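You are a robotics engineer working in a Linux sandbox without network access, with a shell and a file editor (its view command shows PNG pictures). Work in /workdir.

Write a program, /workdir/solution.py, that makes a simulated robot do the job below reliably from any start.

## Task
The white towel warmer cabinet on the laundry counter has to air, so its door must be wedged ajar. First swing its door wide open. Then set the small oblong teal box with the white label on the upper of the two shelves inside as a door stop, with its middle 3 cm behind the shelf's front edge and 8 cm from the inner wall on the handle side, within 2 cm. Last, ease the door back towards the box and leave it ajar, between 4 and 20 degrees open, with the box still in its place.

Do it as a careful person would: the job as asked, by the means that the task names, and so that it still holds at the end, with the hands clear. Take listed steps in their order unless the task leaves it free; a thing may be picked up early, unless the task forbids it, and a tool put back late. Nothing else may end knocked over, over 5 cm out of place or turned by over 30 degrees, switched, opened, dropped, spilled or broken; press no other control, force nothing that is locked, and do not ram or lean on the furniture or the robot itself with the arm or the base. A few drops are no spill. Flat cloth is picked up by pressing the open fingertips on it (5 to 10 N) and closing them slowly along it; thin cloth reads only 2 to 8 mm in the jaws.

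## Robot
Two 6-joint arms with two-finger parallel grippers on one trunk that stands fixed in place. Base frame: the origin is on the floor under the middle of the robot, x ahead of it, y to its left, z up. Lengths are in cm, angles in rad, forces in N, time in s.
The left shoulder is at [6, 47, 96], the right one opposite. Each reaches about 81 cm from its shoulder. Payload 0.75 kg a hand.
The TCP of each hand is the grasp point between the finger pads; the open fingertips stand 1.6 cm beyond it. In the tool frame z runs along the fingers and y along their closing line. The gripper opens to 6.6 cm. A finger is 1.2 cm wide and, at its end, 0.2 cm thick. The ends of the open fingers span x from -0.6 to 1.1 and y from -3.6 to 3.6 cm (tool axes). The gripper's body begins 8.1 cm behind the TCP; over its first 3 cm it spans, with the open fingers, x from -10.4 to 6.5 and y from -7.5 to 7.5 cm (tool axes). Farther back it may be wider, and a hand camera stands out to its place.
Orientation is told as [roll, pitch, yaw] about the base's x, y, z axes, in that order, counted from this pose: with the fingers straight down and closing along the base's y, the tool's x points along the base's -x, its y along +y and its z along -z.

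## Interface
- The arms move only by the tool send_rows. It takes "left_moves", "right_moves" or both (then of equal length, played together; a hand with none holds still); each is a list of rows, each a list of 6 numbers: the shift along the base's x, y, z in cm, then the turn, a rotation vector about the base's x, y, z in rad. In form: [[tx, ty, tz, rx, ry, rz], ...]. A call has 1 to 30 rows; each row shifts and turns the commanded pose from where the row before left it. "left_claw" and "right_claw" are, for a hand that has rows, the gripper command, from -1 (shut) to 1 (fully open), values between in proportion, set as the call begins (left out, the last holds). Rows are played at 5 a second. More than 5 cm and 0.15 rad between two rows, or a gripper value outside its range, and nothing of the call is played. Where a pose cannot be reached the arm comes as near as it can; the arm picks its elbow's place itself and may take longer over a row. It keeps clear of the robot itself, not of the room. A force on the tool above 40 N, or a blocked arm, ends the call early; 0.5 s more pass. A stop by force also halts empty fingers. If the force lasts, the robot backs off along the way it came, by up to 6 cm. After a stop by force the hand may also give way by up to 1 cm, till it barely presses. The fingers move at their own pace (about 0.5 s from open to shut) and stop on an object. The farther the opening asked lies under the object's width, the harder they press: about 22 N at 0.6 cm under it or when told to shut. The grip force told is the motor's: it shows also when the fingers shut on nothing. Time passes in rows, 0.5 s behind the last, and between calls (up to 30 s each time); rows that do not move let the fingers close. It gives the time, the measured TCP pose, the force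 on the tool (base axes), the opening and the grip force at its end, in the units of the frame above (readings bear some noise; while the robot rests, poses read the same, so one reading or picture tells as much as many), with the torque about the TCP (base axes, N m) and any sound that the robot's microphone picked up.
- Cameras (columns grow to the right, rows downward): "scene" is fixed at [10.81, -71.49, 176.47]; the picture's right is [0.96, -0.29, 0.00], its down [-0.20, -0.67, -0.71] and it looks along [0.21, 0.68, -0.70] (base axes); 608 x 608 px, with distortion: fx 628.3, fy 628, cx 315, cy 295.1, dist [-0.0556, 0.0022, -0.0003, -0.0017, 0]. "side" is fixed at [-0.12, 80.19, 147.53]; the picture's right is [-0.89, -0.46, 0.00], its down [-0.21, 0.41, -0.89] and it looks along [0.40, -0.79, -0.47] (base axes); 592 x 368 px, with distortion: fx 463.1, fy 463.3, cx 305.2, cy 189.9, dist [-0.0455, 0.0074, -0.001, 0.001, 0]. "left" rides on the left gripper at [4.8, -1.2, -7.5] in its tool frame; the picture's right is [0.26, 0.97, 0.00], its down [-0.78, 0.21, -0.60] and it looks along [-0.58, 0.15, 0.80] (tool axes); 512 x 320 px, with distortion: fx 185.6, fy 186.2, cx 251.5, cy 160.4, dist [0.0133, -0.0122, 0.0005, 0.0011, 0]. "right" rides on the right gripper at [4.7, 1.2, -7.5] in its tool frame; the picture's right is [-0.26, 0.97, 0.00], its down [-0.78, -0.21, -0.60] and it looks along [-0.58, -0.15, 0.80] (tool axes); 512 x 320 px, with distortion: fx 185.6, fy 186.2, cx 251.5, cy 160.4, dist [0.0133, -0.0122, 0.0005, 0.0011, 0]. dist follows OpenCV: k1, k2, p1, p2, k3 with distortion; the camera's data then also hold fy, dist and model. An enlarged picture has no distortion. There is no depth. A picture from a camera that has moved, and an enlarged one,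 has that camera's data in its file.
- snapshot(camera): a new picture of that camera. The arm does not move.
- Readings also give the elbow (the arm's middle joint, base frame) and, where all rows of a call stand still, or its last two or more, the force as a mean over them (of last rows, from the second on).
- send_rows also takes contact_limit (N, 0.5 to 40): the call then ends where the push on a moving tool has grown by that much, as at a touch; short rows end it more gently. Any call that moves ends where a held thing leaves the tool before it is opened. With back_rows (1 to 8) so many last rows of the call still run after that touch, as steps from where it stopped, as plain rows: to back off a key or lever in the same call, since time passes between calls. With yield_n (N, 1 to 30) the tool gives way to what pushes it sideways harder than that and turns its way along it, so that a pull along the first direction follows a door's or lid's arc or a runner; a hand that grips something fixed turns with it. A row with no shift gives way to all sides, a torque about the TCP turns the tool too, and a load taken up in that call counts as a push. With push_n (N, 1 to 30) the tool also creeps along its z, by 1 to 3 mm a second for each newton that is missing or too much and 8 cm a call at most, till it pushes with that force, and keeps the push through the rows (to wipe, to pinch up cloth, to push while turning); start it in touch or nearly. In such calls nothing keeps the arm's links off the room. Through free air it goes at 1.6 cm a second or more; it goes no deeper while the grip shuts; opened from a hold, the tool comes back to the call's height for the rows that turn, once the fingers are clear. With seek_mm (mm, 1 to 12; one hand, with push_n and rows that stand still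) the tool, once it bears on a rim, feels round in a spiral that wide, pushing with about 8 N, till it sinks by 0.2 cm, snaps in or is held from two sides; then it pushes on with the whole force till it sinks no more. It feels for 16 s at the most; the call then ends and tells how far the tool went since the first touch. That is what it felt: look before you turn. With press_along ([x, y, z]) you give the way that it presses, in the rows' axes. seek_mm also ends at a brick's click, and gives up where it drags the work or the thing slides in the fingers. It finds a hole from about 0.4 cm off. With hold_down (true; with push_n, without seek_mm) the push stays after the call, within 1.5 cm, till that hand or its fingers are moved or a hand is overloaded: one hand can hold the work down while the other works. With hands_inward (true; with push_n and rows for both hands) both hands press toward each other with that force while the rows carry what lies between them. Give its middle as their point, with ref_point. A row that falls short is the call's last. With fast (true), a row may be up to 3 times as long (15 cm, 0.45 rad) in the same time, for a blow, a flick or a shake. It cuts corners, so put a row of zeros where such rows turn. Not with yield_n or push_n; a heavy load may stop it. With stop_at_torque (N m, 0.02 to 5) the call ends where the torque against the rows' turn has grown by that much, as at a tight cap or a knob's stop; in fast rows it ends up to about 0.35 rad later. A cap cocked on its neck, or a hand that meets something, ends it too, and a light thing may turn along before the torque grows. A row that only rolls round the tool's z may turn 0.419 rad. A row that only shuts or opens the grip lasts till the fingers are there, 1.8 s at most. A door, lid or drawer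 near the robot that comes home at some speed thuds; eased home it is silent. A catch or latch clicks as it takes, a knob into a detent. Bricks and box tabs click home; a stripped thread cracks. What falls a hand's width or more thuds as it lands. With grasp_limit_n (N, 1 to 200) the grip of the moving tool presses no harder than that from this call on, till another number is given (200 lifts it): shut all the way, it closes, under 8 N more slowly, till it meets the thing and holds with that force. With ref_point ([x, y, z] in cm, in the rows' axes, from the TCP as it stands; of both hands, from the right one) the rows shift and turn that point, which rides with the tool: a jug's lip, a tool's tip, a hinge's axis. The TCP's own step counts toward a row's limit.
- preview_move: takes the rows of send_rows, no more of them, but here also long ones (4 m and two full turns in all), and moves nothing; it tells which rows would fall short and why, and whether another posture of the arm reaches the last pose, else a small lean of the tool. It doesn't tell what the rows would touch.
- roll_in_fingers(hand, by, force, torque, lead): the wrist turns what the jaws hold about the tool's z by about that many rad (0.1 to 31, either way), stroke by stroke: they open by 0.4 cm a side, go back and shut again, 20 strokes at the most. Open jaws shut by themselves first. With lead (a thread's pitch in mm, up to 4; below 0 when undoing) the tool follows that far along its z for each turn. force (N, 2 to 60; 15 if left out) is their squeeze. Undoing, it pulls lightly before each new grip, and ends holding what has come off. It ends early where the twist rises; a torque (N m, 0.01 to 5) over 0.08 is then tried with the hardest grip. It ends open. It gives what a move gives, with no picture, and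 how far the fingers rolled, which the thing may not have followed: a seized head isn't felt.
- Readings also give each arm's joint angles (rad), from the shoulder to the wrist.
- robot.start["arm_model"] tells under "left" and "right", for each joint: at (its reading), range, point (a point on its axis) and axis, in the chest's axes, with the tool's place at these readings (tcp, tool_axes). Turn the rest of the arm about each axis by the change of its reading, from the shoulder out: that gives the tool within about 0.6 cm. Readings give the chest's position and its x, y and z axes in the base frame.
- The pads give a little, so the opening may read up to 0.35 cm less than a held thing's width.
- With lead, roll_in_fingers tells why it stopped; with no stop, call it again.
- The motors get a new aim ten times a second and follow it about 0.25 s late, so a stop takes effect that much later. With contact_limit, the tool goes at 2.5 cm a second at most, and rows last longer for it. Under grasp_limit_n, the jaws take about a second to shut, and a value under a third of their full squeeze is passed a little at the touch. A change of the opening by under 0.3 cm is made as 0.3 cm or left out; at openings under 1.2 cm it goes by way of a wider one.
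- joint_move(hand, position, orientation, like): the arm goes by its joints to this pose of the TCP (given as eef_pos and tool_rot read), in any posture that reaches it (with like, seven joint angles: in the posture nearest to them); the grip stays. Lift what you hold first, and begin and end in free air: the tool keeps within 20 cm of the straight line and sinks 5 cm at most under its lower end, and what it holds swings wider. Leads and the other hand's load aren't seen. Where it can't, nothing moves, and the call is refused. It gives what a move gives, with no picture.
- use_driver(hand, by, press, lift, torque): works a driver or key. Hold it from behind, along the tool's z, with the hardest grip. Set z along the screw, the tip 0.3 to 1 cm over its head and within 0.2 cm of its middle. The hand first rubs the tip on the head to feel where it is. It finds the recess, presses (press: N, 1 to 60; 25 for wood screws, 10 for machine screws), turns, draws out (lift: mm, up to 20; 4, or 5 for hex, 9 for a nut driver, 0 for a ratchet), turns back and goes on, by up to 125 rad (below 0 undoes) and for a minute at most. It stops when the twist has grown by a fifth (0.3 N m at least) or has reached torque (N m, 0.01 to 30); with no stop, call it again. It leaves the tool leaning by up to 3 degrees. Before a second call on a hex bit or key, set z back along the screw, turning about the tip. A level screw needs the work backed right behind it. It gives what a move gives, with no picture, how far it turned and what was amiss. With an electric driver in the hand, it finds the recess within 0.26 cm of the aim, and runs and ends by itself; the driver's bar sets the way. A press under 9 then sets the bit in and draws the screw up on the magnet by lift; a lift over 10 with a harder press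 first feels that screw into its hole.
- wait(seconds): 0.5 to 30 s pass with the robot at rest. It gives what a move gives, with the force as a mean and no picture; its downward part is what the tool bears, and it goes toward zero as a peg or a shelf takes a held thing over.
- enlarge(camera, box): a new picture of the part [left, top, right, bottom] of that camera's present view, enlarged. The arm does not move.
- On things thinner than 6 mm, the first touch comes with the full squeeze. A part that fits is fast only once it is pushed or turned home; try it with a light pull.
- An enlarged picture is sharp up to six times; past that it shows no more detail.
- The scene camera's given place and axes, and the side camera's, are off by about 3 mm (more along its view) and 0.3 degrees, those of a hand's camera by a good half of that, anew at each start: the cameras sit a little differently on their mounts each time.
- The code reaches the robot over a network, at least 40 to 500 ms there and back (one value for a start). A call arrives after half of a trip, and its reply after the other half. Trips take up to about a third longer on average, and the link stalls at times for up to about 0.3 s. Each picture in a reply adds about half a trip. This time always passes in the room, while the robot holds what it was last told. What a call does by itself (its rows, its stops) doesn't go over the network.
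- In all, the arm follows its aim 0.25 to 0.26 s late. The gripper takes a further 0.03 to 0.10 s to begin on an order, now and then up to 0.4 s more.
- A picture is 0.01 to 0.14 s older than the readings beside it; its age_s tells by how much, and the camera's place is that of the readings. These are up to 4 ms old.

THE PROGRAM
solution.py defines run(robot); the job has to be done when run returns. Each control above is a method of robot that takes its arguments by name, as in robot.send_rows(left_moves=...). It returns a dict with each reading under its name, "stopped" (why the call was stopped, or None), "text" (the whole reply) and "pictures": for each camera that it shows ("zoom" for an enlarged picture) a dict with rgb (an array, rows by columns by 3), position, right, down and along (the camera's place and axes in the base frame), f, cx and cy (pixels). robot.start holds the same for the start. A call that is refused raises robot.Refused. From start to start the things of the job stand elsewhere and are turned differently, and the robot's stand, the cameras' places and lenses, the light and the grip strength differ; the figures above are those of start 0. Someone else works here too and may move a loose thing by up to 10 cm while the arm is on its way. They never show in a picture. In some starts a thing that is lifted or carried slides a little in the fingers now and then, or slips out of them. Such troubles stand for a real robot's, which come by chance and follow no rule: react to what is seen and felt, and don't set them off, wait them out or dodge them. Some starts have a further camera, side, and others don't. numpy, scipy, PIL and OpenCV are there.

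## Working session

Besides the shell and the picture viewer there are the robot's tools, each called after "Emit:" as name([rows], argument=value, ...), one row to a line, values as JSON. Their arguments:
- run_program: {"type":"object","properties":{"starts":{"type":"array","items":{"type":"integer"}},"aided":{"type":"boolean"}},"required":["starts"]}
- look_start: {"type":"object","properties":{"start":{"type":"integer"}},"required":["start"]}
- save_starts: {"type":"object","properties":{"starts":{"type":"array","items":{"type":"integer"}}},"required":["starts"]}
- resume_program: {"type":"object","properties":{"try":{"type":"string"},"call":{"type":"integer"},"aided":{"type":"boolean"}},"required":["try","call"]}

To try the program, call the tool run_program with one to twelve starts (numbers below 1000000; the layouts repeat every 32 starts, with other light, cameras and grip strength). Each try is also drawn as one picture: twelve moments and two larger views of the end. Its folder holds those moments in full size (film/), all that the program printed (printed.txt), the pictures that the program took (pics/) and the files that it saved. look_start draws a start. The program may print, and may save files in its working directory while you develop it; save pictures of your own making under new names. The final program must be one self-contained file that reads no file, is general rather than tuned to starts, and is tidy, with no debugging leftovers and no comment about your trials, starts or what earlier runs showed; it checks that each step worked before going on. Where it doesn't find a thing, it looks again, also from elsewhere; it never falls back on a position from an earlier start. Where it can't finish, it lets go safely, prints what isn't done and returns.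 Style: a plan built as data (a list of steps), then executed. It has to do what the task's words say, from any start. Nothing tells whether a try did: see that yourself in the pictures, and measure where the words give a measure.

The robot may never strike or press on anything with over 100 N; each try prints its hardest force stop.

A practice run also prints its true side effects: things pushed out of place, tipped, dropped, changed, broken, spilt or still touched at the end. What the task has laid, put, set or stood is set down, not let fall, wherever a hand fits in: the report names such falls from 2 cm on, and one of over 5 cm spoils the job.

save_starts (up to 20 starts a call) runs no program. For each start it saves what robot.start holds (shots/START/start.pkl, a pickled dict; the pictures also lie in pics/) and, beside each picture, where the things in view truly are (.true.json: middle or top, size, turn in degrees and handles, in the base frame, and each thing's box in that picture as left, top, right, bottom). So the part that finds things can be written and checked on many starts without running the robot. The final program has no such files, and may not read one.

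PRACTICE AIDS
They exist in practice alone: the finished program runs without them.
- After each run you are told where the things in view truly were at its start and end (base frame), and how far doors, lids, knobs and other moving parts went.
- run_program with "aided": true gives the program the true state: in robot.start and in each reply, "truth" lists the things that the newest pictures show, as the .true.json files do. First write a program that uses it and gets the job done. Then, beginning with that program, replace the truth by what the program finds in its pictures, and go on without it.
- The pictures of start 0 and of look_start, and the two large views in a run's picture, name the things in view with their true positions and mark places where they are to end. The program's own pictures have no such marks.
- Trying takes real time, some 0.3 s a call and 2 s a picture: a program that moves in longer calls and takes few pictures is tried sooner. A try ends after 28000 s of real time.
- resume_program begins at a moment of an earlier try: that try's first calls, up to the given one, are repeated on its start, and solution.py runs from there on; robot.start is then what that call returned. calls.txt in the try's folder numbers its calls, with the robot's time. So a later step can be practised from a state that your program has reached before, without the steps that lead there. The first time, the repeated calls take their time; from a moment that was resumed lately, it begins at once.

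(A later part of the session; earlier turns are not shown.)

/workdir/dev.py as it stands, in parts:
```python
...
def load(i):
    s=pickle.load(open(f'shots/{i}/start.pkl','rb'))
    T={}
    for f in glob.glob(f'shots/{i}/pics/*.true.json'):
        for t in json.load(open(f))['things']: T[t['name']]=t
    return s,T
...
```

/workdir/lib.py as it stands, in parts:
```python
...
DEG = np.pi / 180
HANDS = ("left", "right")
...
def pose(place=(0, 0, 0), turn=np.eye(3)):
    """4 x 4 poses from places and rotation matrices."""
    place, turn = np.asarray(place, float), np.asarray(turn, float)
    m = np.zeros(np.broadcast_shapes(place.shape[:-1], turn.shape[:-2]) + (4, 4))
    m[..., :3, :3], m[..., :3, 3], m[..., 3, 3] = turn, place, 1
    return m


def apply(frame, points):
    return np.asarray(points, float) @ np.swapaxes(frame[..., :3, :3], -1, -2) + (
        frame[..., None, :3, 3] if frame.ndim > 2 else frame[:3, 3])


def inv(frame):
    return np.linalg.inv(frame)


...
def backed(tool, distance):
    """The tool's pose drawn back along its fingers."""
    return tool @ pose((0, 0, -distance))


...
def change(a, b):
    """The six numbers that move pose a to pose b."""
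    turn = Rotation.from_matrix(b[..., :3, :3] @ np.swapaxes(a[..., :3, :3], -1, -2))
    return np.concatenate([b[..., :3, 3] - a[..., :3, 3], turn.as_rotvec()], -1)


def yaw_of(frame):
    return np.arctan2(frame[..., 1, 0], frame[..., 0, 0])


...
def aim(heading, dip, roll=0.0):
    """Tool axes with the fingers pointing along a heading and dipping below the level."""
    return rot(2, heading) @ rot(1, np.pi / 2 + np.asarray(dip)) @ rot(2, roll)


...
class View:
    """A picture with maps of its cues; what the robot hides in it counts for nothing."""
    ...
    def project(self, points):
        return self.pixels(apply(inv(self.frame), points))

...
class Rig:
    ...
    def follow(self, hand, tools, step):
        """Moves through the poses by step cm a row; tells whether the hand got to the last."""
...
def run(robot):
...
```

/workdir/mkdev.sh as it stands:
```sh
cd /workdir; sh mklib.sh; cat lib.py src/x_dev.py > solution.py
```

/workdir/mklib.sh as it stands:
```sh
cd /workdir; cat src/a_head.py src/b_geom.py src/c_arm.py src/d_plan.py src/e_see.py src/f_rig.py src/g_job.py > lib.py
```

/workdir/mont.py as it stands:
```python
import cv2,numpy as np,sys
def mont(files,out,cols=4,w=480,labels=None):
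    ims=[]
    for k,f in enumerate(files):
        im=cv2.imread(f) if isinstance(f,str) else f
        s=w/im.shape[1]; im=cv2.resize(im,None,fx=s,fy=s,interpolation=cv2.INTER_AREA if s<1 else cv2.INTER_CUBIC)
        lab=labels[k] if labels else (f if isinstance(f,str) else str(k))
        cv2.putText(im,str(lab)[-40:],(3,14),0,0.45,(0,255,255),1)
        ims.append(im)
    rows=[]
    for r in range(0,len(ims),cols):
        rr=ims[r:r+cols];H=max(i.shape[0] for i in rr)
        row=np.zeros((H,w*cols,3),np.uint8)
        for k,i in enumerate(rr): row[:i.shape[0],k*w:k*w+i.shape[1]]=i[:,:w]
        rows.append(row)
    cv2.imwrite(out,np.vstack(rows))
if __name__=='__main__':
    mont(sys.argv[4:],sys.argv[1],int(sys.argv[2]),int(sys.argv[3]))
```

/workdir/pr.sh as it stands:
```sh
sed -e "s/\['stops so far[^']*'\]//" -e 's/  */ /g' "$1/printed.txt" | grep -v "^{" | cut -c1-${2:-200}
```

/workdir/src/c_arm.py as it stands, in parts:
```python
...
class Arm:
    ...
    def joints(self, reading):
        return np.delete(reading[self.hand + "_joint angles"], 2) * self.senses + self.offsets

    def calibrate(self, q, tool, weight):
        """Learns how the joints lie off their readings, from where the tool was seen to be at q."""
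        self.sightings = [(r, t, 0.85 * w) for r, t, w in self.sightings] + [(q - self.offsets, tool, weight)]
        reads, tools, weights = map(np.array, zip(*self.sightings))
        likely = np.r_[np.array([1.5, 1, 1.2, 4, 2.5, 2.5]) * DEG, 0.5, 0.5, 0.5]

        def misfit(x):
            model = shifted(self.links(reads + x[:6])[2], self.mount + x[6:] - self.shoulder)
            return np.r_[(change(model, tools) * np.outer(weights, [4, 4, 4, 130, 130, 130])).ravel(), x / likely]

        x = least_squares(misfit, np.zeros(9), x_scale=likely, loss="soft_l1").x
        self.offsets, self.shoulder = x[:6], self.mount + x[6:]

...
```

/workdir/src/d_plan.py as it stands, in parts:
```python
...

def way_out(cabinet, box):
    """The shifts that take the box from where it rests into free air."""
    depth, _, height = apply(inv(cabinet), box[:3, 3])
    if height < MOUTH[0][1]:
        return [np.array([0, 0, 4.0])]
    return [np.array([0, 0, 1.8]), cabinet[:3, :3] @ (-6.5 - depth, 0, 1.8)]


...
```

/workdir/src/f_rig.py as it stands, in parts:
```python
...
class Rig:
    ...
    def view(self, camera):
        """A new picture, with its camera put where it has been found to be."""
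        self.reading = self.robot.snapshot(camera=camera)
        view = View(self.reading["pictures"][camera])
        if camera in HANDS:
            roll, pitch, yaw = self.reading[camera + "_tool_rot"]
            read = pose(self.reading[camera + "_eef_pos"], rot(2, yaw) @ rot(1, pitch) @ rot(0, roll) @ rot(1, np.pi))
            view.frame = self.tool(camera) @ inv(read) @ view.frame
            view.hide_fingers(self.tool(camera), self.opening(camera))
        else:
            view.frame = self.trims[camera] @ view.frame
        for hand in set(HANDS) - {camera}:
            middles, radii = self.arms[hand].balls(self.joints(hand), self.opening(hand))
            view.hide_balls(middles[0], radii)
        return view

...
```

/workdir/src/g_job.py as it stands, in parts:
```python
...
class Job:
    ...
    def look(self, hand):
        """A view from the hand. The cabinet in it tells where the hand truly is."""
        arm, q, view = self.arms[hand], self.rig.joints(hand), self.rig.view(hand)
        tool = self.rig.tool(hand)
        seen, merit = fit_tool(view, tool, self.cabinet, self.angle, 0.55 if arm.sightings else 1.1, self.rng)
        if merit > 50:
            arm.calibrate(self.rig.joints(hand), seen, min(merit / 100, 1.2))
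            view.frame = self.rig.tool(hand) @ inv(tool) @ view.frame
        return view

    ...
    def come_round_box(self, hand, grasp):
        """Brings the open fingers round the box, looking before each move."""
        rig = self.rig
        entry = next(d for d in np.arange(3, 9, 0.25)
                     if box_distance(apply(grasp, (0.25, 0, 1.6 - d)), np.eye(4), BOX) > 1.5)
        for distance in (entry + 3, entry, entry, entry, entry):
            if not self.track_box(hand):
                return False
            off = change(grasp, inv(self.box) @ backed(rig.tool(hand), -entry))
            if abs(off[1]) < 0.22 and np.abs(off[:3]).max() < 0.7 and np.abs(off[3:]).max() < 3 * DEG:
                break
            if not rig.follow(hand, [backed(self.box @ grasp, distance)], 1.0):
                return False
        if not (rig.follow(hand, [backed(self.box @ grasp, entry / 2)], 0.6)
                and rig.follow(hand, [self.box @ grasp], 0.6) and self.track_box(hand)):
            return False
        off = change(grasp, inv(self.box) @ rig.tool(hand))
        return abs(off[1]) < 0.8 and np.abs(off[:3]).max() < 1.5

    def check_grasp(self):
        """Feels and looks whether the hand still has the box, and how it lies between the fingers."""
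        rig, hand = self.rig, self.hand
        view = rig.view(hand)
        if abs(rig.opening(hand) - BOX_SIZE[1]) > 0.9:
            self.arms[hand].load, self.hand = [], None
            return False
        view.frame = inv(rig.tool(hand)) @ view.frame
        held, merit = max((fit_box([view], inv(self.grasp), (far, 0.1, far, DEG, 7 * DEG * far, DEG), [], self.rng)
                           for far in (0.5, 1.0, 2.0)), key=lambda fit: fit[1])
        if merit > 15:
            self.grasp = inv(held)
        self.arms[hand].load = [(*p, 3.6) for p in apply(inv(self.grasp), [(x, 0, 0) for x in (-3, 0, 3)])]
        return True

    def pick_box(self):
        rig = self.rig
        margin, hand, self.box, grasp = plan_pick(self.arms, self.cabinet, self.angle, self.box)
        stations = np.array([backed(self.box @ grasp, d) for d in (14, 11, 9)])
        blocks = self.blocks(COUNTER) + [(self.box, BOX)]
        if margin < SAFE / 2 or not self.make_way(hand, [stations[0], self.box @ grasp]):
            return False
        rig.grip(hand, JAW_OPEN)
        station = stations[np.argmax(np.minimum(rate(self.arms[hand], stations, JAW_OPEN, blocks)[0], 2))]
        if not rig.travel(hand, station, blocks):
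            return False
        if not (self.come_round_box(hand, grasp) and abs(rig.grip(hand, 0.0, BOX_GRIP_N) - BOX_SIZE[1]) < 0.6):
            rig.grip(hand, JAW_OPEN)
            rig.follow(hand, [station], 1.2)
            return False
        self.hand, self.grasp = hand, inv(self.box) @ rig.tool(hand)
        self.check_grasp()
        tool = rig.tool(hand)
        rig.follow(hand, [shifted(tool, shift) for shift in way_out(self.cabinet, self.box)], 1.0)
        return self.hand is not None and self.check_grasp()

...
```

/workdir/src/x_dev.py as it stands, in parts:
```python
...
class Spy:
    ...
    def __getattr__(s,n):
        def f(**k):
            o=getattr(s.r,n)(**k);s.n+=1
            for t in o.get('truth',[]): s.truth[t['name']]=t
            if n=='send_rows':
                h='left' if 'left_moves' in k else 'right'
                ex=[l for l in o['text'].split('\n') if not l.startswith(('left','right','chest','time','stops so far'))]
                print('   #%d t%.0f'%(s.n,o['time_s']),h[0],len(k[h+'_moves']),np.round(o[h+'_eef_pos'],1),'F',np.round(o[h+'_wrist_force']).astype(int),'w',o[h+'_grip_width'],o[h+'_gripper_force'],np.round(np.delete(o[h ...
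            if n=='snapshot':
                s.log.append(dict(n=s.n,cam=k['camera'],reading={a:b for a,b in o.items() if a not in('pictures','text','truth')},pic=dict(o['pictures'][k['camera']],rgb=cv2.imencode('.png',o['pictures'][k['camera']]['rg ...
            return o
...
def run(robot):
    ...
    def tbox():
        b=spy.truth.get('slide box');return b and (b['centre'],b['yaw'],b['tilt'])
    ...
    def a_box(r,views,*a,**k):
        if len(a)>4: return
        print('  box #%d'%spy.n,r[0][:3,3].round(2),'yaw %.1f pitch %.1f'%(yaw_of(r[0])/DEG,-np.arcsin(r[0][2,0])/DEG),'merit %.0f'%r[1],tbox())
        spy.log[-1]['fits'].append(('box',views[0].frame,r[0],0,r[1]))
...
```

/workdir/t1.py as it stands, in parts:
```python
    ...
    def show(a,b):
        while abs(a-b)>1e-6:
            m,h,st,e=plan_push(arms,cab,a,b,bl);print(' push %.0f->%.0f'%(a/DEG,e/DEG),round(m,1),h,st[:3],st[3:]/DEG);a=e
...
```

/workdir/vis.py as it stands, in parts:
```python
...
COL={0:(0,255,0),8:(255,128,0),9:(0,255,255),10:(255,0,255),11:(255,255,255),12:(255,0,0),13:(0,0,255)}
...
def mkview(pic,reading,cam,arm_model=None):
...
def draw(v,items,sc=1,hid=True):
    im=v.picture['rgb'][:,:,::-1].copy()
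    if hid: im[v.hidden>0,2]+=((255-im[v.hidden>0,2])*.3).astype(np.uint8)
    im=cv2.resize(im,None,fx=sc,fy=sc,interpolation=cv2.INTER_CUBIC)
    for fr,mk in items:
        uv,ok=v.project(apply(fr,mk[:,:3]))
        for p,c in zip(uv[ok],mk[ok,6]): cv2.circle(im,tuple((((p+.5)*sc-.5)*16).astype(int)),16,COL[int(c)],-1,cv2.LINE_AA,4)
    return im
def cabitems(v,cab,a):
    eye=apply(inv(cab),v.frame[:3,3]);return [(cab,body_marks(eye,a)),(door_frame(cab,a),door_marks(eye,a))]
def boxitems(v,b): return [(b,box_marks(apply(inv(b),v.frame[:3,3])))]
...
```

```bash
cd /workdir && ls runs/006_start0; cat runs/006_start0/calls.txt; python - <<'E'
import pickle
l=pickle.load(open('runs/006_start0/log.pkl','rb'))
print(l[0]['reading']); print({k:v for k,v in l[0]['pic'].items() if k!='rgb'})
E
cat src/x_exp.py | head -60
```

```text
calls.txt
film
film.png
log.pkl
pics
printed.txt
solution.py
1 0.2 s snapshot
{'stopped': None, 'taken': ''}
{'position': array([ 10.81, -71.49, 176.47]), 'right': array([ 0.957 , -0.2902,  0.    ]), 'down': array([-0.2032, -0.6701, -0.7139]), 'along': array([ 0.2072,  0.6831, -0.7003]), 'f': 628.3, 'cx': 315.0, 'cy': 295.1, 'fy': 628.0, 'dist': array([-0.0556,  0.0022, -0.0003, -0.0017,  0.    ]), 'model': 'radial', 'age_s': 0.096}
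import pickle
class Spy:
    Refused=Exception
    def __init__(s,r): s.r=r; s.start=r.start; s.log=[]; s.last=r.start; s.truth={t['name']:t for t in r.start.get('truth',[])}
    def __getattr__(s,n):
        def f(**k):
            o=getattr(s.r,n)(**k)
            for t in o.get('truth',[]): s.truth[t['name']]=t
            if 'time_s' in o: s.last=o
            if n=='send_rows':
                h='left' if 'left_moves' in k else 'right'
                ex=[l for l in o['text'].split('\n') if not l.startswith(('left','right','chest','time'))]
                print('  t%.1f'%o['time_s'],h,len(k[h+'_moves']),o[h+'_eef_pos'],'F',o[h+'_wrist_force'],'w',o[h+'_grip_width'],o[h+'_gripper_force'],np.round(np.delete(o[h+'_joint angles'],2),2),ex or '')
            return o
        return f
def run(robot):
    robot=Spy(robot);g=Rig(robot)
    piv=np.array(robot.truth['towel warmer door']['pivot']);piv[2]=0;cab=pose(piv)
    log=[]
    def look(tag,*cams):
        pics={c:g.picture(c) for c in cams}
        T=robot.truth;print(tag,'angle',T['towel warmer door']['now'],'box',T['slide box']['centre'],T['slide box']['yaw'],T['slide box']['tilt'])
        log.append(dict(tag=tag,pics=pics,truth=dict(T),reading={k:v for k,v in g.reading.items() if k!='pictures'}))
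        pickle.dump(log,open('log.pkl','wb'))
        return T['towel warmer door']['now']*DEG
    bl=room_blocks(cab)+[(cab,((-23,-200,0),(35,4,87)))]
    A=np.arange(0,66,5)*DEG
    P=plan_pull(g.arms,cab,A,bl);k=max(k for k in range(len(A)) if P[k][0]>2.9);m,h,gp=P[k]
    print('pull',A[k]/DEG,m,h)
    G=cab@gp
    g.grip(h,HANDLE_OPENING)
    print(g.travel(h,G@pose((0,0,-12)),bl+door_blocks(cab,0)));look('far',h,'scene')
    g.follow(h,[G@pose((0,0,-6))],1.5);g.settle(h,G@pose((0,0,-6)));look('near',h)
    g.follow(h,[G],1.0);g.settle(h,G);look('at',h)
    g.grip(h,0)
    print(g.follow(h,door_frame(cab,np.linspace(0,8*DEG,10)[1:])@gp,0.6));look('pop',h,'scene')
    print(g.follow(h,door_frame(cab,np.linspace(8*DEG,A[k],20)[1:])@gp,1.3));look('pulled','scene')
    g.grip(h,HANDLE_OPENING);g.follow(h,[g.tool(h)@pose((0,0,-7))],1.2);a=look('released',h,'scene','side')
    def push(a,goal):
        for _ in range(4):
            if abs(a-goal)<3*DEG: break
            m,h,st,e=plan_push(g.arms,cab,a,goal,bl);print(' push %.0f->%.0f'%(a/DEG,e/DEG),round(m,1),h,st[:3],st[3:]/DEG)
            op=goal>a;lead=-LEAD_IN if op else LEAD_IN
            pp=lambda x:push_poses(g.arms[h],cab,x,st[None],op)[0]
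            g.grip(h,0)
            if not g.travel(h,pp(a+lead),bl+door_blocks(cab,a)): print('travel failed');return a
            look('before push',h,'scene')
            print(g.follow(h,[pp(x) for x in np.linspace(a+lead,e,25)[1:]],1.0));g.settle(h,pp(e),0.4);look('pushed','scene')
            g.follow(h,[pp(x) for x in np.linspace(e,e+lead,4)[1:]],1.5);g.grip(h,6.6);a=look('after push',h,'scene','side')
            if abs(a-goal)>3*DEG:
                sh=g.arms[h].shoulder;g.travel(h,pose(sh+[10,-12 if h=='left' else 0,25],aim(-50*DEG if h=='left' else 0,70*DEG)),bl+door_blocks(cab,a))
        return a
    a=push(a,96*DEG)
    B=pose(robot.truth['slide box']['centre'])
    gb=pose((-2.5,0,0.3),aim(0,30*DEG))
    goal=cab@pose((6.2,-31,103.55))
    bl0=room_blocks(cab)+door_blocks(cab,a)
    print(g.travel(h,cab@pose((-16,-30,108),aim(0,35*DEG)),bl+door_blocks(cab,a)));look('inside',h,'scene','side')
    print(g.travel(h,shifted(goal@gb,(-11,0,2)),bl+door_blocks(cab,a)));look('inside2',h)
    print(g.travel(h,B@pose((-1,0,0),aim(0,55*DEG))@pose((0,0,-14)),bl0));look('box high',h,'scene')
```

```bash
cd /workdir && python - <<'E'
import re
p='src/f_rig.py';s=open(p).read()
s=s.replace('''        self.reading = self.robot.snapshot(camera=camera)
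        view = View(self.reading["pictures"][camera])
''','''        view = View(self.robot.snapshot(camera=camera)["pictures"][camera])
''')
open(p,'w').write(s)
p='src/x_dev.py';s=open(p).read()
s=s.replace("reading={a:b for a,b in o.items() if","reading={a:b for a,b in s.last.items() if")
s=s.replace("            if n=='send_rows':\n","            if 'time_s' in o: s.last=o\n            if n=='send_rows':\n")
open(p,'w').write(s)
E
sh mkdev.sh
```

```text
(no output)
```

Emit:
run_program(starts=[0], aided=true)

```text
start 0: the program ran to its end; ended at 254 s after 136 calls; force stops 0; side effects: none; picture: runs/007_start0/film.png
truly, at the start (base frame, cm): towel warmer door middle [61.3, 23.9, 100.9], turned to 0.0 degrees (shut 0.0, open 110.0); slide box middle [44.0, -0.8, 83.7], turned -90.0 degrees
truly, at the end (base frame, cm): towel warmer door middle [39.0, 45.9, 100.9], turned to 96.8 degrees (shut 0.0, open 110.0); slide box middle [44.0, -0.8, 83.7], turned -90.0 degrees; top towel warmer shelf top [75.8, 24.0, 100.8], turned -90.0 degrees
truly, parts that move: towel warmer door turns from 0 (shut) to 110 (open) degrees: 0 at the start, 0 to 96.8 on the way, 96.8 at the end; towel warmer switch turns from -7 (shut) to 7 (open) degrees: -7 at the start, -7 to -7 on the way, -7 at the end; cleaning top drawer slides from 0 (shut) to 360 (open) mm: 0 at the start, 0 to 0 on the way, 0 at the end
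 t217 l 1 [36.9  1.  85.7] F [ 1 -9  1] w 6.59 0.0 [ 1.3  0.7  1.5 -1.2  1.1  2. ] 
  look #117 [-0.1   0.03  0.04] [ 0.1  0.4 -0. ] merit 86
  box #117 [44.04 -0.61 84.21] yaw -3.1 pitch 1.0 merit 60 ([44.0, -0.8, 83.7], -90.0, 0)
   #118 t221 l 5 [39.7  1.2 85.1] F [ 0 -3  5] w 6.59 0.0 [ 1.2  0.7  1.5 -1.2  1.   2.1] 
   #119 t222 l 6 [42.   1.6 82.4] F [-7 14  7] w 6.59 0.1 [ 1.2  0.8  1.4 -1.3  0.9  2.1] 
  look #120 [0.23 0.17 0.38] [0.9 0.5 0.4] merit 33
  box #120 [43.89 -0.54 84.59] yaw -1.8 pitch 1.2 merit 26 ([44.0, -0.8, 83.7], -90.0, 0)
   #121 t227 l 12 [30.5  0.6 87.5] F [ 1 -3 -7] w 6.59 0.1 [ 1.4  0.7  1.5 -1.1  1.2  2. ] 
did not work: pick up the box
  door #123 96.0 lead 69 expected 96.0 true 96.8
  search box #123 (array([43.98, -0.69, 83.62]), 0, -1) merit 238 ([44.0, -0.8, 83.7], -90.0, 0)
done: find the box
  plan pick 2.5 left [-3.   0.   0.6] dip 30
   #124 t232 l 1 [30.1  0.4 89.4] F [  4 -12  -7] w 6.59 0.1 [ 1.4  0.6  1.5 -1.1  1.2  2. ] 
  look #125 [ 0.12 -0.15  0.07] [-0.3 -0.3  0.1] merit 106
  box #125 [44.14 -0.36 84.04] yaw -0.2 pitch 0.8 merit 79 ([44.0, -0.8, 83.7], -90.0, 0)
   #126 t235 l 5 [34.   1.  89.2] F [-4 12  2] w 6.59 0.1 [ 1.3  0.7  1.5 -1.1  1.1  2. ] 
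  look #127 [-0.01  0.05 -0.07] [-0.  -0.1 -0.2] merit 105
  box #127 [44.   -0.43 84.09] yaw -0.5 pitch 0.8 merit 87 ([44.0, -0.8, 83.7], -90.0, 0)
   #128 t238 l 5 [36.6  1.2 85.7] F [-6 14  5] w 6.59 0.0 [ 1.3  0.7  1.5 -1.2  1.1  2. ] 
  look #129 [-0.23  0.06  0.08] [ 0.3  0.7 -0.1] merit 92
  box #129 [44.15 -0.55 84.28] yaw -2.6 pitch 0.6 merit 62 ([44.0, -0.8, 83.7], -90.0, 0)
   #130 t242 l 6 [39.6  1.2 84.5] F [-5 10  5] w 6.59 0.1 [ 1.2  0.8  1.5 -1.2  1.   2.1] 
   #131 t244 l 6 [42.3  1.4 82.7] F [-7 14  5] w 6.59 0.2 [ 1.2  0.8  1.4 -1.3  0.9  2. ] 
  look #132 [0.55 0.17 0.2 ] [ 0.8 -0.5  0.6] merit 39
  box #132 [43.62 -0.58 84.46] yaw -1.5 pitch 0.4 merit 26 ([44.0, -0.8, 83.7], -90.0, 0)
   #133 t248 l 12 [30.7  0.5 87.8] F [  4 -17  -8] w 6.59 0.1 [ 1.4  0.7  1.5 -1.1  1.2  2. ] 
did not work: pick up the box
   #134 t253 l 19 [ 30.8  31.9 122.6] F [ 2 -2 -7] w 6.59 0.1 [ 0.5 -0.6  1.7  0.1  1.3  0.1] 
  door #136 96.0 lead 69 expected 96.0 true 96.8
NOT DONE: pick up the box; set the box on the upper shelf; check the box's place; ease the door back until it is ajar; clear the hands
END {'left': (array([-1.8, -1. ,  0.2,  3.3, -0.4,  1.2]), array([-0.2,  0.1,  0.6])), 'right': (array([0., 0., 0., 0., 0., 0.]), array([0., 0., 0.]))} cpu 72
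```

```bash
cd /workdir && sh pr.sh runs/007_start0 | head -90; cat > show.py <<'E'
"""show.py run n1 n2 ... : overlays of logged fits"""
import sys,pickle
from vis import *
def load(run): return pickle.load(open(run.rstrip('/')+'/log.pkl','rb'))
def ev(e):
    pic=dict(e['pic']);pic['rgb']=cv2.imdecode(pic['rgb'],1)
    return mkview(pic,e['reading'],e['cam'])
if __name__=='__main__':
    L=load(sys.argv[1]);ns=[int(a) for a in sys.argv[2:] if a.isdigit()];raw='raw' in sys.argv
    ims=[];labs=[]
    for e in L:
        if e['n'] in ns:
            v,g=ev(e);sc=2 if e['cam'] in HANDS else 1.6
            im=draw(v,[],sc,not raw)
            if not raw:
                for kind,vf,fr,a,m in e['fits']:
                    v.frame=vf
                    for f,mk in (cabitems(v,fr,a) if kind=='cab' else boxitems(v,fr)):
                        uv,ok=v.project(apply(f,mk[:,:3]))
                        for p,c in zip(uv[ok],mk[ok,6]):
                            if c in(0,10): cv2.circle(im,tuple((((p+.5)*sc-.5)*16).astype(int)),16,COL[int(c)] if kind=='cab' else (0,255,255),-1,cv2.LINE_AA,4)
            ims.append(im);labs.append('#%d %s '%(e['n'],e['cam'])+' '.join('%s%.0f'%(f[0][0],f[4]) for f in e['fits']))
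    c=1 if len(ims)==1 else 2 if len(ims)<=6 else 3
    mont(ims,'v/show.png',c,{1:1024,2:900,3:640}[c],labs)
E
python show.py runs/007_start0 125 127 129 132
```

```text
 cabinet [60.04 45.01] -0.11 merit 313 lead 193 [59.9, 44.8, 98.0]
done: find the cabinet
 #3 t6 l 9 [ 43.3 7.2 113.3] F [-10 17 -8] w 6.59 0.1 [ 1. 0.4 1. -0.7 1.4 1. ] 
 look #4 [-0.45 -0.62 0.45] [ 3. -5. -0.5] merit 110
 #5 t9 l 5 [ 48. 7.2 109.3] F [-12 17 -8] w 6.59 0.0 [ 0.9 0.5 1. -0.6 1.3 1. ] 
 look #6 [-0.41 0.34 0.67] [-0.6 -0.3 -0.7] merit 93
 #7 t11 l 4 [ 51.6 7.2 105.4] F [-15 17 -7] w 6.59 0.0 [ 0.9 0.6 0.9 -0.5 1.2 1. ] 
 look #8 [-0.29 0. -0.06] [-0.2 -1.3 0.3] merit 71
 #9 t14 l 3 [ 54.5 7.4 103. ] F [-4 4 2] w 6.59 0.1 [ 0.8 0.6 0.9 -0.5 1.1 1. ] 
 #10 t15 l 4 [ 56.7 7.6 100.3] F [-18 18 -5] w 6.59 0.1 [ 0.8 0.7 0.8 -0.5 1.1 1. ] 
 #11 t18 l 6 [ 56.8 7.4 100.3] F [-17 17 1] w 0.98 21.3 [ 0.8 0.7 0.8 -0.5 1.1 1. ] 
 #12 t21 l 11 [ 51.8 8.3 100.3] F [ 10 -13 6] w 0.98 22.2 [ 0.8 0.5 1.2 -0.6 0.9 1. ] 
 #13 t27 l 29 [ 25.2 29.1 101.7] F [ 10 -9 -10] w 0.83 22.3 [ 0.4 -0.7 2.5 0.7 0.8 -1. ] 
 #14 t30 l 6 [ 25.3 29.2 102.6] F [ 3 2 -4] w 6.58 0.0 [ 0.3 -0.7 2.5 0.8 0.8 -1. ] 
 #15 t32 l 6 [ 23. 33. 107.8] F [ 3 -4 -7] w 6.58 0.0 [ 0. -0.9 2.4 0.8 1.2 -1.1] 
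 door #17 61.0 lead 73 expected 60.8 true 61.1
done: pull the door open by its handle
 plan push 3.5 left [ 39. 111.5 0.6] [ 50. 90. -90.] 96
 #18 t37 l 6 [ 23. 33.1 108. ] F [ 2 -3 -6] w 0.0 15.6 [ 0. -0.9 2.4 0.8 1.2 -1.1] 
 #19 t44 l 30 [ 25.7 14.8 113.2] F [-9 11 -8] w 0.0 15.3 [0.9 0.1 1.2 0.2 1.9 2.2] 
 #20 t46 l 4 [ 31.1 17.7 112.5] F [-1 0 5] w 0.0 15.7 [0.8 0.1 1.2 0.1 1.8 2.5] 
 #21 t52 l 30 [ 21.2 41.6 112. ] F [ 8 -3 8] w 0.0 16.0 [ 0.2 -0.6 1.9 0.1 1.8 1.8] 
 door #23 92.5 lead 59 expected 92.7 true 93.5
 #24 t56 l 4 [ 21.1 43.6 112.1] F [ 8 -4 7] w 0.0 15.9 [ 0.1 -0.6 1.9 0.1 1.9 1.6] 
 #25 t58 l 4 [ 20.4 39.4 112. ] F [-7 5 -7] w 0.0 15.6 [ 0.4 -0.6 1.9 0.1 1.8 1.9] 
 door #27 96.0 lead 63 expected 96.0 true 96.8
done: swing the door wide open
 #28 t62 l 6 [ 20.5 39.2 112. ] F [-5 2 -7] w 6.59 0.1 [ 0.4 -0.6 1.9 0.1 1.8 1.9] 
 #29 t66 l 17 [ 44.1 15.1 108.1] F [-9 10 -4] w 6.59 0.1 [ 0.9 0.1 1.5 -0.7 1. 1.2] 
 look #30 [0.24 0.16 0.33] [-0.1 0.3 0.4] merit 120
done: look at the shelf
 door #32 96.0 lead 56 expected 96.0 true 96.8
 search box #32 (array([43.97, -0.69, 83.63]), 0, -1) merit 240 ([44.0, -0.8, 83.7], -90.0, 0)
done: find the box
 plan pick 2.5 left [-3. 0. 0.6] dip 30
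 #33 t74 l 11 [30.2 1.2 90.3] F [-1 16 2] w 6.59 0.0 [ 1.4 0.6 1.5 -1.1 1.2 2. ] 
 look #34 [0.21 0.26 0.27] [0.1 0.7 0.6] merit 108
 box #34 [44.41 -0.66 83.55] yaw -0.6 pitch -0.4 merit 84 ([44.0, -0.8, 83.7], -90.0, 0)
 #35 t76 l 5 [34. 1.1 87.6] F [-4 15 4] w 6.59 0.2 [ 1.3 0.7 1.5 -1.1 1.1 2. ] 
 look #36 [0. 0.25 0.46] [-0.1 0.9 0.2] merit 104
 box #36 [44.45 -0.5 83.66] yaw -0.2 pitch -0.5 merit 76 ([44.0, -0.8, 83.7], -90.0, 0)
 #37 t80 l 4 [36.9 1. 86. ] F [-4 8 4] w 6.59 0.1 [ 1.3 0.7 1.4 -1.2 1.1 2. ] 
 look #38 [-0.2 0.08 0.57] [-0.3 1. 0.1] merit 95
 box #38 [44.26 -0.62 83.71] yaw -2.7 pitch 0.9 merit 61 ([44.0, -0.8, 83.7], -90.0, 0)
 #39 t83 l 6 [39.4 1.2 84.5] F [-6 13 6] w 6.59 0.0 [ 1.2 0.8 1.4 -1.2 1. 2. ] 
 #40 t85 l 6 [42.2 1.2 82.8] F [-7 14 5] w 6.59 0.1 [ 1.2 0.8 1.4 -1.2 1. 2. ] 
 look #41 [-0.02 -0.23 0.34] [-0.6 -0. 0.4] merit 37
 box #41 [43.91 -0.82 83.78] yaw -3.7 pitch 1.3 merit 26 ([44.0, -0.8, 83.7], -90.0, 0)
 #42 t90 l 12 [30.3 0.7 88.6] F [ 2 -15 -6] w 6.59 0.0 [ 1.4 0.7 1.5 -1.1 1.2 2. ] 
did not work: pick up the box
 door #44 96.0 lead 70 expected 96.0 true 96.8
 search box #44 (array([43.98, -0.69, 83.62]), 0, -1) merit 238 ([44.0, -0.8, 83.7], -90.0, 0)
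done: find the box
 plan pick 2.5 left [-3. 0. 0.6] dip 30
 #45 t94 l 1 [29.8 0.7 89.9] F [ 4 -16 -7] w 6.59 0.1 [ 1.4 0.6 1.5 -1.1 1.2 2. ] 
 look #46 [0.02 0.02 0.19] [-0. 0.3 0.1] merit 107
 box #46 [44.4 -0.43 83.73] yaw -0.1 pitch 0.1 merit 81 ([44.0, -0.8, 83.7], -90.0, 0)
 #47 t98 l 6 [33.7 1.1 88.9] F [-5 15 3] w 6.59 0.1 [ 1.3 0.7 1.5 -1.1 1.1 2. ] 
 look #48 [0.02 0.03 0.26] [0.1 0.4 0.2] merit 106
 box #48 [44.28 -0.47 83.8 ] yaw -0.7 pitch 0.1 merit 84 ([44.0, -0.8, 83.7], -90.0, 0)
 #49 t101 l 5 [36.8 1.1 86.2] F [-5 10 4] w 6.59 0.1 [ 1.3 0.7 1.5 -1.2 1.1 2. ] 
 look #50 [-0.18 0.12 0.37] [ 0.1 1. -0. ] merit 94
 box #50 [44.16 -0.64 83.96] yaw -3.0 pitch 0.4 merit 63 ([44.0, -0.8, 83.7], -90.0, 0)
 #51 t104 l 6 [39.5 1.1 84.4] F [-4 9 5] w 6.59 0.0 [ 1.2 0.8 1.4 -1.2 1. 2. ] 
 #52 t106 l 6 [42.1 1.3 82.9] F [-6 12 5] w 6.59 0.1 [ 1.2 0.8 1.4 -1.3 1. 2. ] 
 look #53 [0.49 0.15 0.34] [ 0.9 -0.2 0.8] merit 41
 box #53 [43.97 -0.68 84.03] yaw -3.4 pitch 1.0 merit 27 ([44.0, -0.8, 83.7], -90.0, 0)
 #54 t111 l 12 [30.2 0.8 88. ] F [ 4 -12 -8] w 6.59 0.2 [ 1.4 0.7 1.5 -1.1 1.2 2. ] 
did not work: pick up the box
 door #56 96.0 lead 69 expected 96.0 true 96.8
 search box #56 (array([43.98, -0.7 , 83.62]), 0, -1) merit 239 ([44.0, -0.8, 83.7], -90.0, 0)
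done: find the box
 plan pick 2.5 left [-3. 0. 0.6] dip 30
 #57 t116 l 1 [29.8 0.5 89.9] F [ 4 -17 -6] w 6.59 0.0 [ 1.4 0.6 1.5 -1.1 1.2 2. ] 
 look #58 [ 0. -0.01 0.15] [-0.1 0.1 0.1] merit 106
 box #58 [44.35 -0.43 83.79] yaw -0.3 pitch 0.4 merit 82 ([44.0, -0.8, 83.7], -90.0, 0)
 #59 t119 l 6 [33.9 1.1 88.9] F [-5 12 3] w 6.59 0.1 [ 1.3 0.6 1.5 -1.1 1.1 2. ] 
 look #60 [0.01 0.02 0.1 ] [-0. 0.2 0.1] merit 104
 box #60 [44.18 -0.45 83.94] yaw -0.4 pitch 0.1 merit 84 ([44.0, -0.8, 83.7], -90.0, 0)
 #61 t122 l 5 [36.8 1.2 86.1] F [-5 13 4] w 6.59 0.1 [ 1.3 0.7 1.5 -1.2 1.1 2. ] 
 look #62 [-0.19 0.06 0.52] [-0.1 0.9 -0. ] merit 96
 box #62 [43.99 -0.56 84.05] yaw -1.4 pitch 2.3 merit 63 ([44.0, -0.8, 83.7], -90.0, 0)
 #63 t126 l 5 [39.3 1. 84.6] F [-5 15 4] w 6.59 0.1 [ 1.2 0.8 1.4 -1.2 1. 2. ] 
 #64 t128 l 6 [41.8 1.1 82.9] F [-8 16 5] w 6.59 0.0 [ 1.2 0.8 1.4 -1.2 1. 2. ] 
 look #65 [0.24 0.12 0.45] [0.5 0.3 0.4] merit 40
 box #65 [43.94 -0.49 84.11] yaw -0.6 pitch 3.1 merit 26 ([44.0, -0.8, 83.7], -90.0, 0)
 #66 t132 l 12 [30.5 0.6 88.2] F [ 4 -14 -7] w 6.59 0.1 [ 1.4 0.7 1.5 -1.1 1.2 2. ] 
did not work: pick up the box
 door #68 96.0 lead 70 expected 96.0 true 96.8
 search box #68 (array([43.97, -0.69, 83.62]), 0, -1) merit 238 ([44.0, -0.8, 83.7], -90.0, 0)
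```

View /workdir/v/show.png

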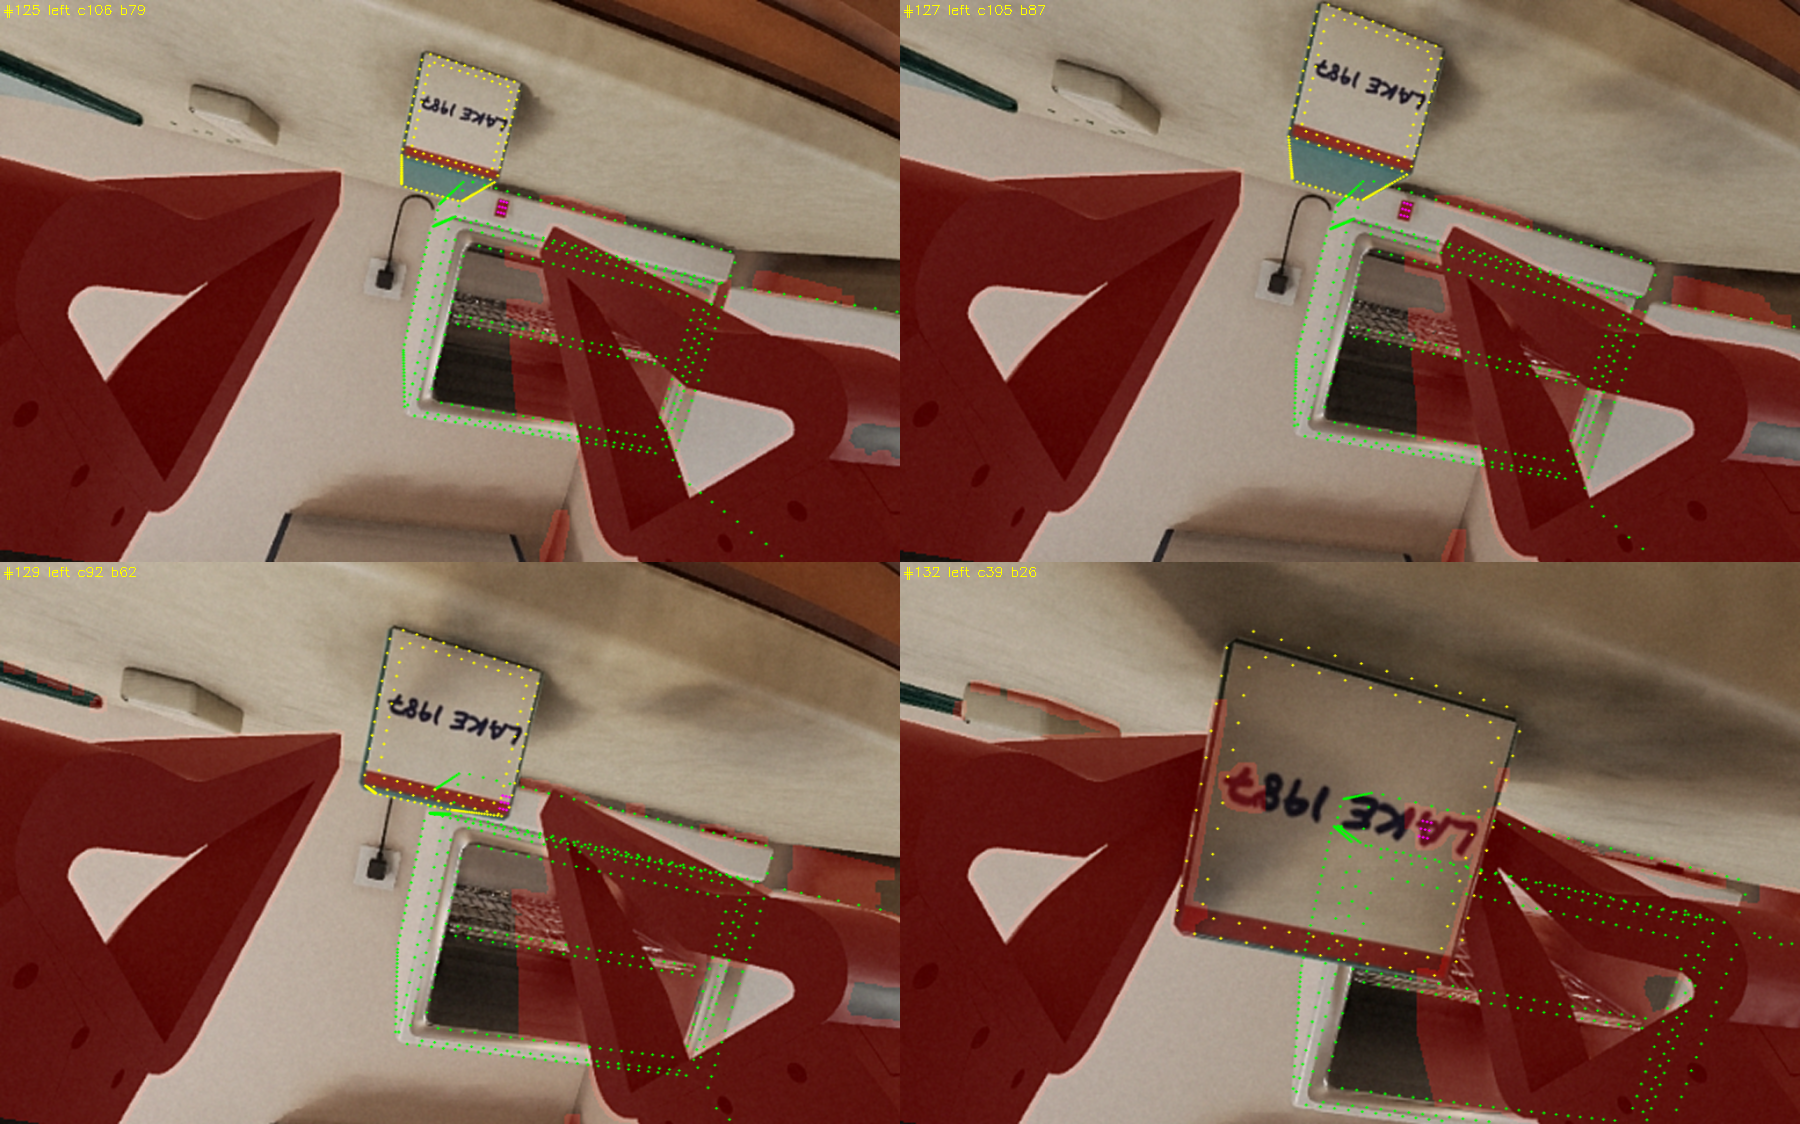

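```bash
cd /workdir && python - <<'E'
p='src/g_job.py';s=open(p).read()
old=s[s.index("        if not (rig.follow(hand, [backed(self.box @ grasp, entry / 2)], 0.6)"):s.index("    def check_grasp(self):")]
new='''        return all(rig.follow(hand, [backed(self.box @ grasp, distance)], 0.6) for distance in (entry / 2, 0))

'''
s=s.replace(old,new)
s=s.replace('''        self.hand, self.grasp = hand, inv(self.box) @ rig.tool(hand)
''','''        self.hand, self.grasp = hand, squared(inv(self.box) @ rig.tool(hand))
''')
s=s.replace("(far, 0.1, far, DEG, 7 * DEG * far, DEG)","(far, 0.2, far, DEG, 7 * DEG * far, DEG)")
s=s.replace("            self.grasp = inv(held)\n","            self.grasp = squared(inv(held))\n")
s=s.replace('''        arm, q, view = self.arms[hand], self.rig.joints(hand), self.rig.view(hand)
        tool = self.rig.tool(hand)
''','''        arm, tool, view = self.arms[hand], self.rig.tool(hand), self.rig.view(hand)
''')
open(p,'w').write(s)
p='src/d_plan.py';s=open(p).read()
s=s.replace('''def way_out(cabinet, box):''','''def squared(grasp):
    """The grasp as it is once the pads have drawn the box to their middle and lie flat on it."""
    return pose(grasp[:3, 3] * (1, 0, 1), aim(0, np.arctan2(-grasp[2, 2], grasp[0, 2])))


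def way_out(cabinet, box):''')
open(p,'w').write(s)
p='src/c_arm.py';s=open(p).read()
s=s.replace('''        self.sightings = [(r, t, 0.85 * w) for r, t, w in self.sightings] + [(q - self.offsets, tool, weight)]
''','''        elsewhere = [(r, t, 0.95 * w) for r, t, w in self.sightings if np.linalg.norm(change(t, tool)[:3]) > 2.5]
        self.sightings = elsewhere + [(q - self.offsets, tool, weight)]
''')
open(p,'w').write(s)
p='src/x_dev.py';s=open(p).read()
s=s.replace('''        print('  box #%d'%spy.n,''','''        if a[2]==[]:
            gp=inv(r[0]);b=J[0].rig.tool(J[0].hand)@r[0]
            print('  held #%d'%spy.n,gp[:3,3].round(2),'dip %.1f'%(np.arctan2(-gp[2,2],gp[0,2])/DEG),'->',b[:3,3].round(2),'yaw %.1f pitch %.1f'%(yaw_of(b)/DEG,-np.arcsin(b[2,0])/DEG),'merit %.0f'%r[1],tbox())
        else: print('  box #%d'%spy.n,''')
open(p,'w').write(s)
E
sh mkdev.sh
```

```text
(no output)
```

Emit:
run_program(starts=[0], aided=true)

```text
start 0: the program ran to its end; ended at 266 s after 141 calls; force stops 0; side effects: none; picture: runs/008_start0/film.png
truly, at the start (base frame, cm): towel warmer door middle [61.3, 23.9, 100.9], turned to 0.0 degrees (shut 0.0, open 110.0); slide box middle [44.0, -0.8, 83.7], turned -90.0 degrees
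truly, at the end (base frame, cm): towel warmer door middle [39.0, 45.8, 100.9], turned to 96.8 degrees (shut 0.0, open 110.0); slide box middle [45.2, -3.5, 83.7], turned -101.0 degrees
truly, parts that move: towel warmer door turns from 0 (shut) to 110 (open) degrees: 0 at the start, 0 to 96.8 on the way, 96.8 at the end; towel warmer switch turns from -7 (shut) to 7 (open) degrees: -7 at the start, -7 to -7 on the way, -7 at the end; cleaning top drawer slides from 0 (shut) to 360 (open) mm: 0 at the start, 0 to 0 on the way, 0 at the end
5 89. ] F [-4 12  4] w 6.58 0.0 [ 1.3  0.6  1.6 -1.2  1.   2. ] 
  look #127 [0.34 0.05 0.26] [ 0.1 -0.2  0.3] merit 85
  box #127 [45.41 -3.08 84.  ] yaw -9.4 pitch -0.7 merit 83 ([44.8, -3.3, 83.7], -99.0, 0)
   #128 t242 l 5 [37.9  0.  85.9] F [-6 14  4] w 6.58 0.2 [ 1.2  0.7  1.5 -1.3  0.9  2. ] 
  look #129 [0.53 0.3  0.53] [ 0.1  0.6 -0.3] merit 70
  box #129 [45.46 -3.08 84.08] yaw -11.0 pitch 0.0 merit 65 ([44.8, -3.3, 83.7], -99.0, 0)
   #130 t245 l 5 [40.7 -0.6 84.6] F [-4  6  4] w 6.58 0.0 [ 1.2  0.8  1.5 -1.3  0.8  2. ] 
   #131 t247 l 6 [43.2 -0.6 83.1] F [-7 14  6] w 6.58 0.1 [ 1.1  0.8  1.4 -1.3  0.8  2. ] 
   #132 t249 l 6 [43.3 -0.7 83.1] F [-7 11  5] w 5.57 14.7 [ 1.1  0.8  1.4 -1.3  0.8  2. ] 
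  held #133 [-3.04 -0.07  0.5 ] dip 29.1 -> [45.46 -2.91 84.04] yaw -11.1 pitch 0.9 merit 27 ([44.9, -3.2, 83.8], -100.0, 0)
  held #133 [-2.99 -0.04  0.49] dip 30.3 -> [45.42 -2.93 84.12] yaw -11.1 pitch -0.3 merit 27 ([44.9, -3.2, 83.8], -100.0, 0)
  held #133 [-3.04 -0.02  0.57] dip 26.0 -> [45.42 -2.95 83.81] yaw -11.1 pitch 4.1 merit 27 ([44.9, -3.2, 83.8], -100.0, 0)
   #134 t252 l 4 [43.1 -0.5 84.3] F [-1  1 -8] w 5.57 14.6 [ 1.1  0.8  1.4 -1.3  0.8  1.9] 
  held #135 [-3.02 -0.03  0.54] dip 29.1 -> [45.31 -2.52 85.06] yaw -10.8 pitch 2.7 merit 26 ([44.8, -2.9, 84.9], -100.0, 2)
  held #135 [-3.02  0.04  0.58] dip 27.1 -> [45.27 -2.57 84.92] yaw -10.6 pitch 4.6 merit 27 ([44.8, -2.9, 84.9], -100.0, 2)
  held #135 [-3.03  0.03  0.61] dip 25.9 -> [45.26 -2.56 84.84] yaw -10.5 pitch 5.8 merit 27 ([44.8, -2.9, 84.9], -100.0, 2)
done: pick up the box
   #136 t256 l 30 [43.6 -1.1 83.1] F [  5 -11  -2] w 5.57 13.2 [ 1.1  0.8  1.4 -1.3  0.8  2. ] ["stopped in row 12 (left hand): the force on the tool changed by as much as was asked; the commanded pose now lies on the row's line, as far along as the tool got"]
   #137 t258 l 6 [43.4 -0.8 82.7] F [ 1 -5 -3] w 6.58 0.0 [ 1.1  0.8  1.4 -1.3  0.8  2. ] 
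   #138 t261 l 12 [36.   0.5 86.7] F [  6 -15  -8] w 6.58 0.1 [ 1.3  0.6  1.6 -1.3  0.9  2. ] 
did not work: set the box on the upper shelf
   #139 t265 l 19 [ 30.8  31.6 123.1] F [ 0 -2 -7] w 6.58 0.0 [ 0.5 -0.6  1.7  0.1  1.2  0. ] 
  door #141 96.0 lead 66 expected 96.0 true 96.8
NOT DONE: set the box on the upper shelf; check the box's place; ease the door back until it is ajar; clear the hands
END {'left': (array([-1.5, -0.5,  0. ,  4.6,  0.1,  0.6]), array([-0.1, -0.1,  0.1])), 'right': (array([0., 0., 0., 0., 0., 0.]), array([0., 0., 0.]))} cpu 52
```

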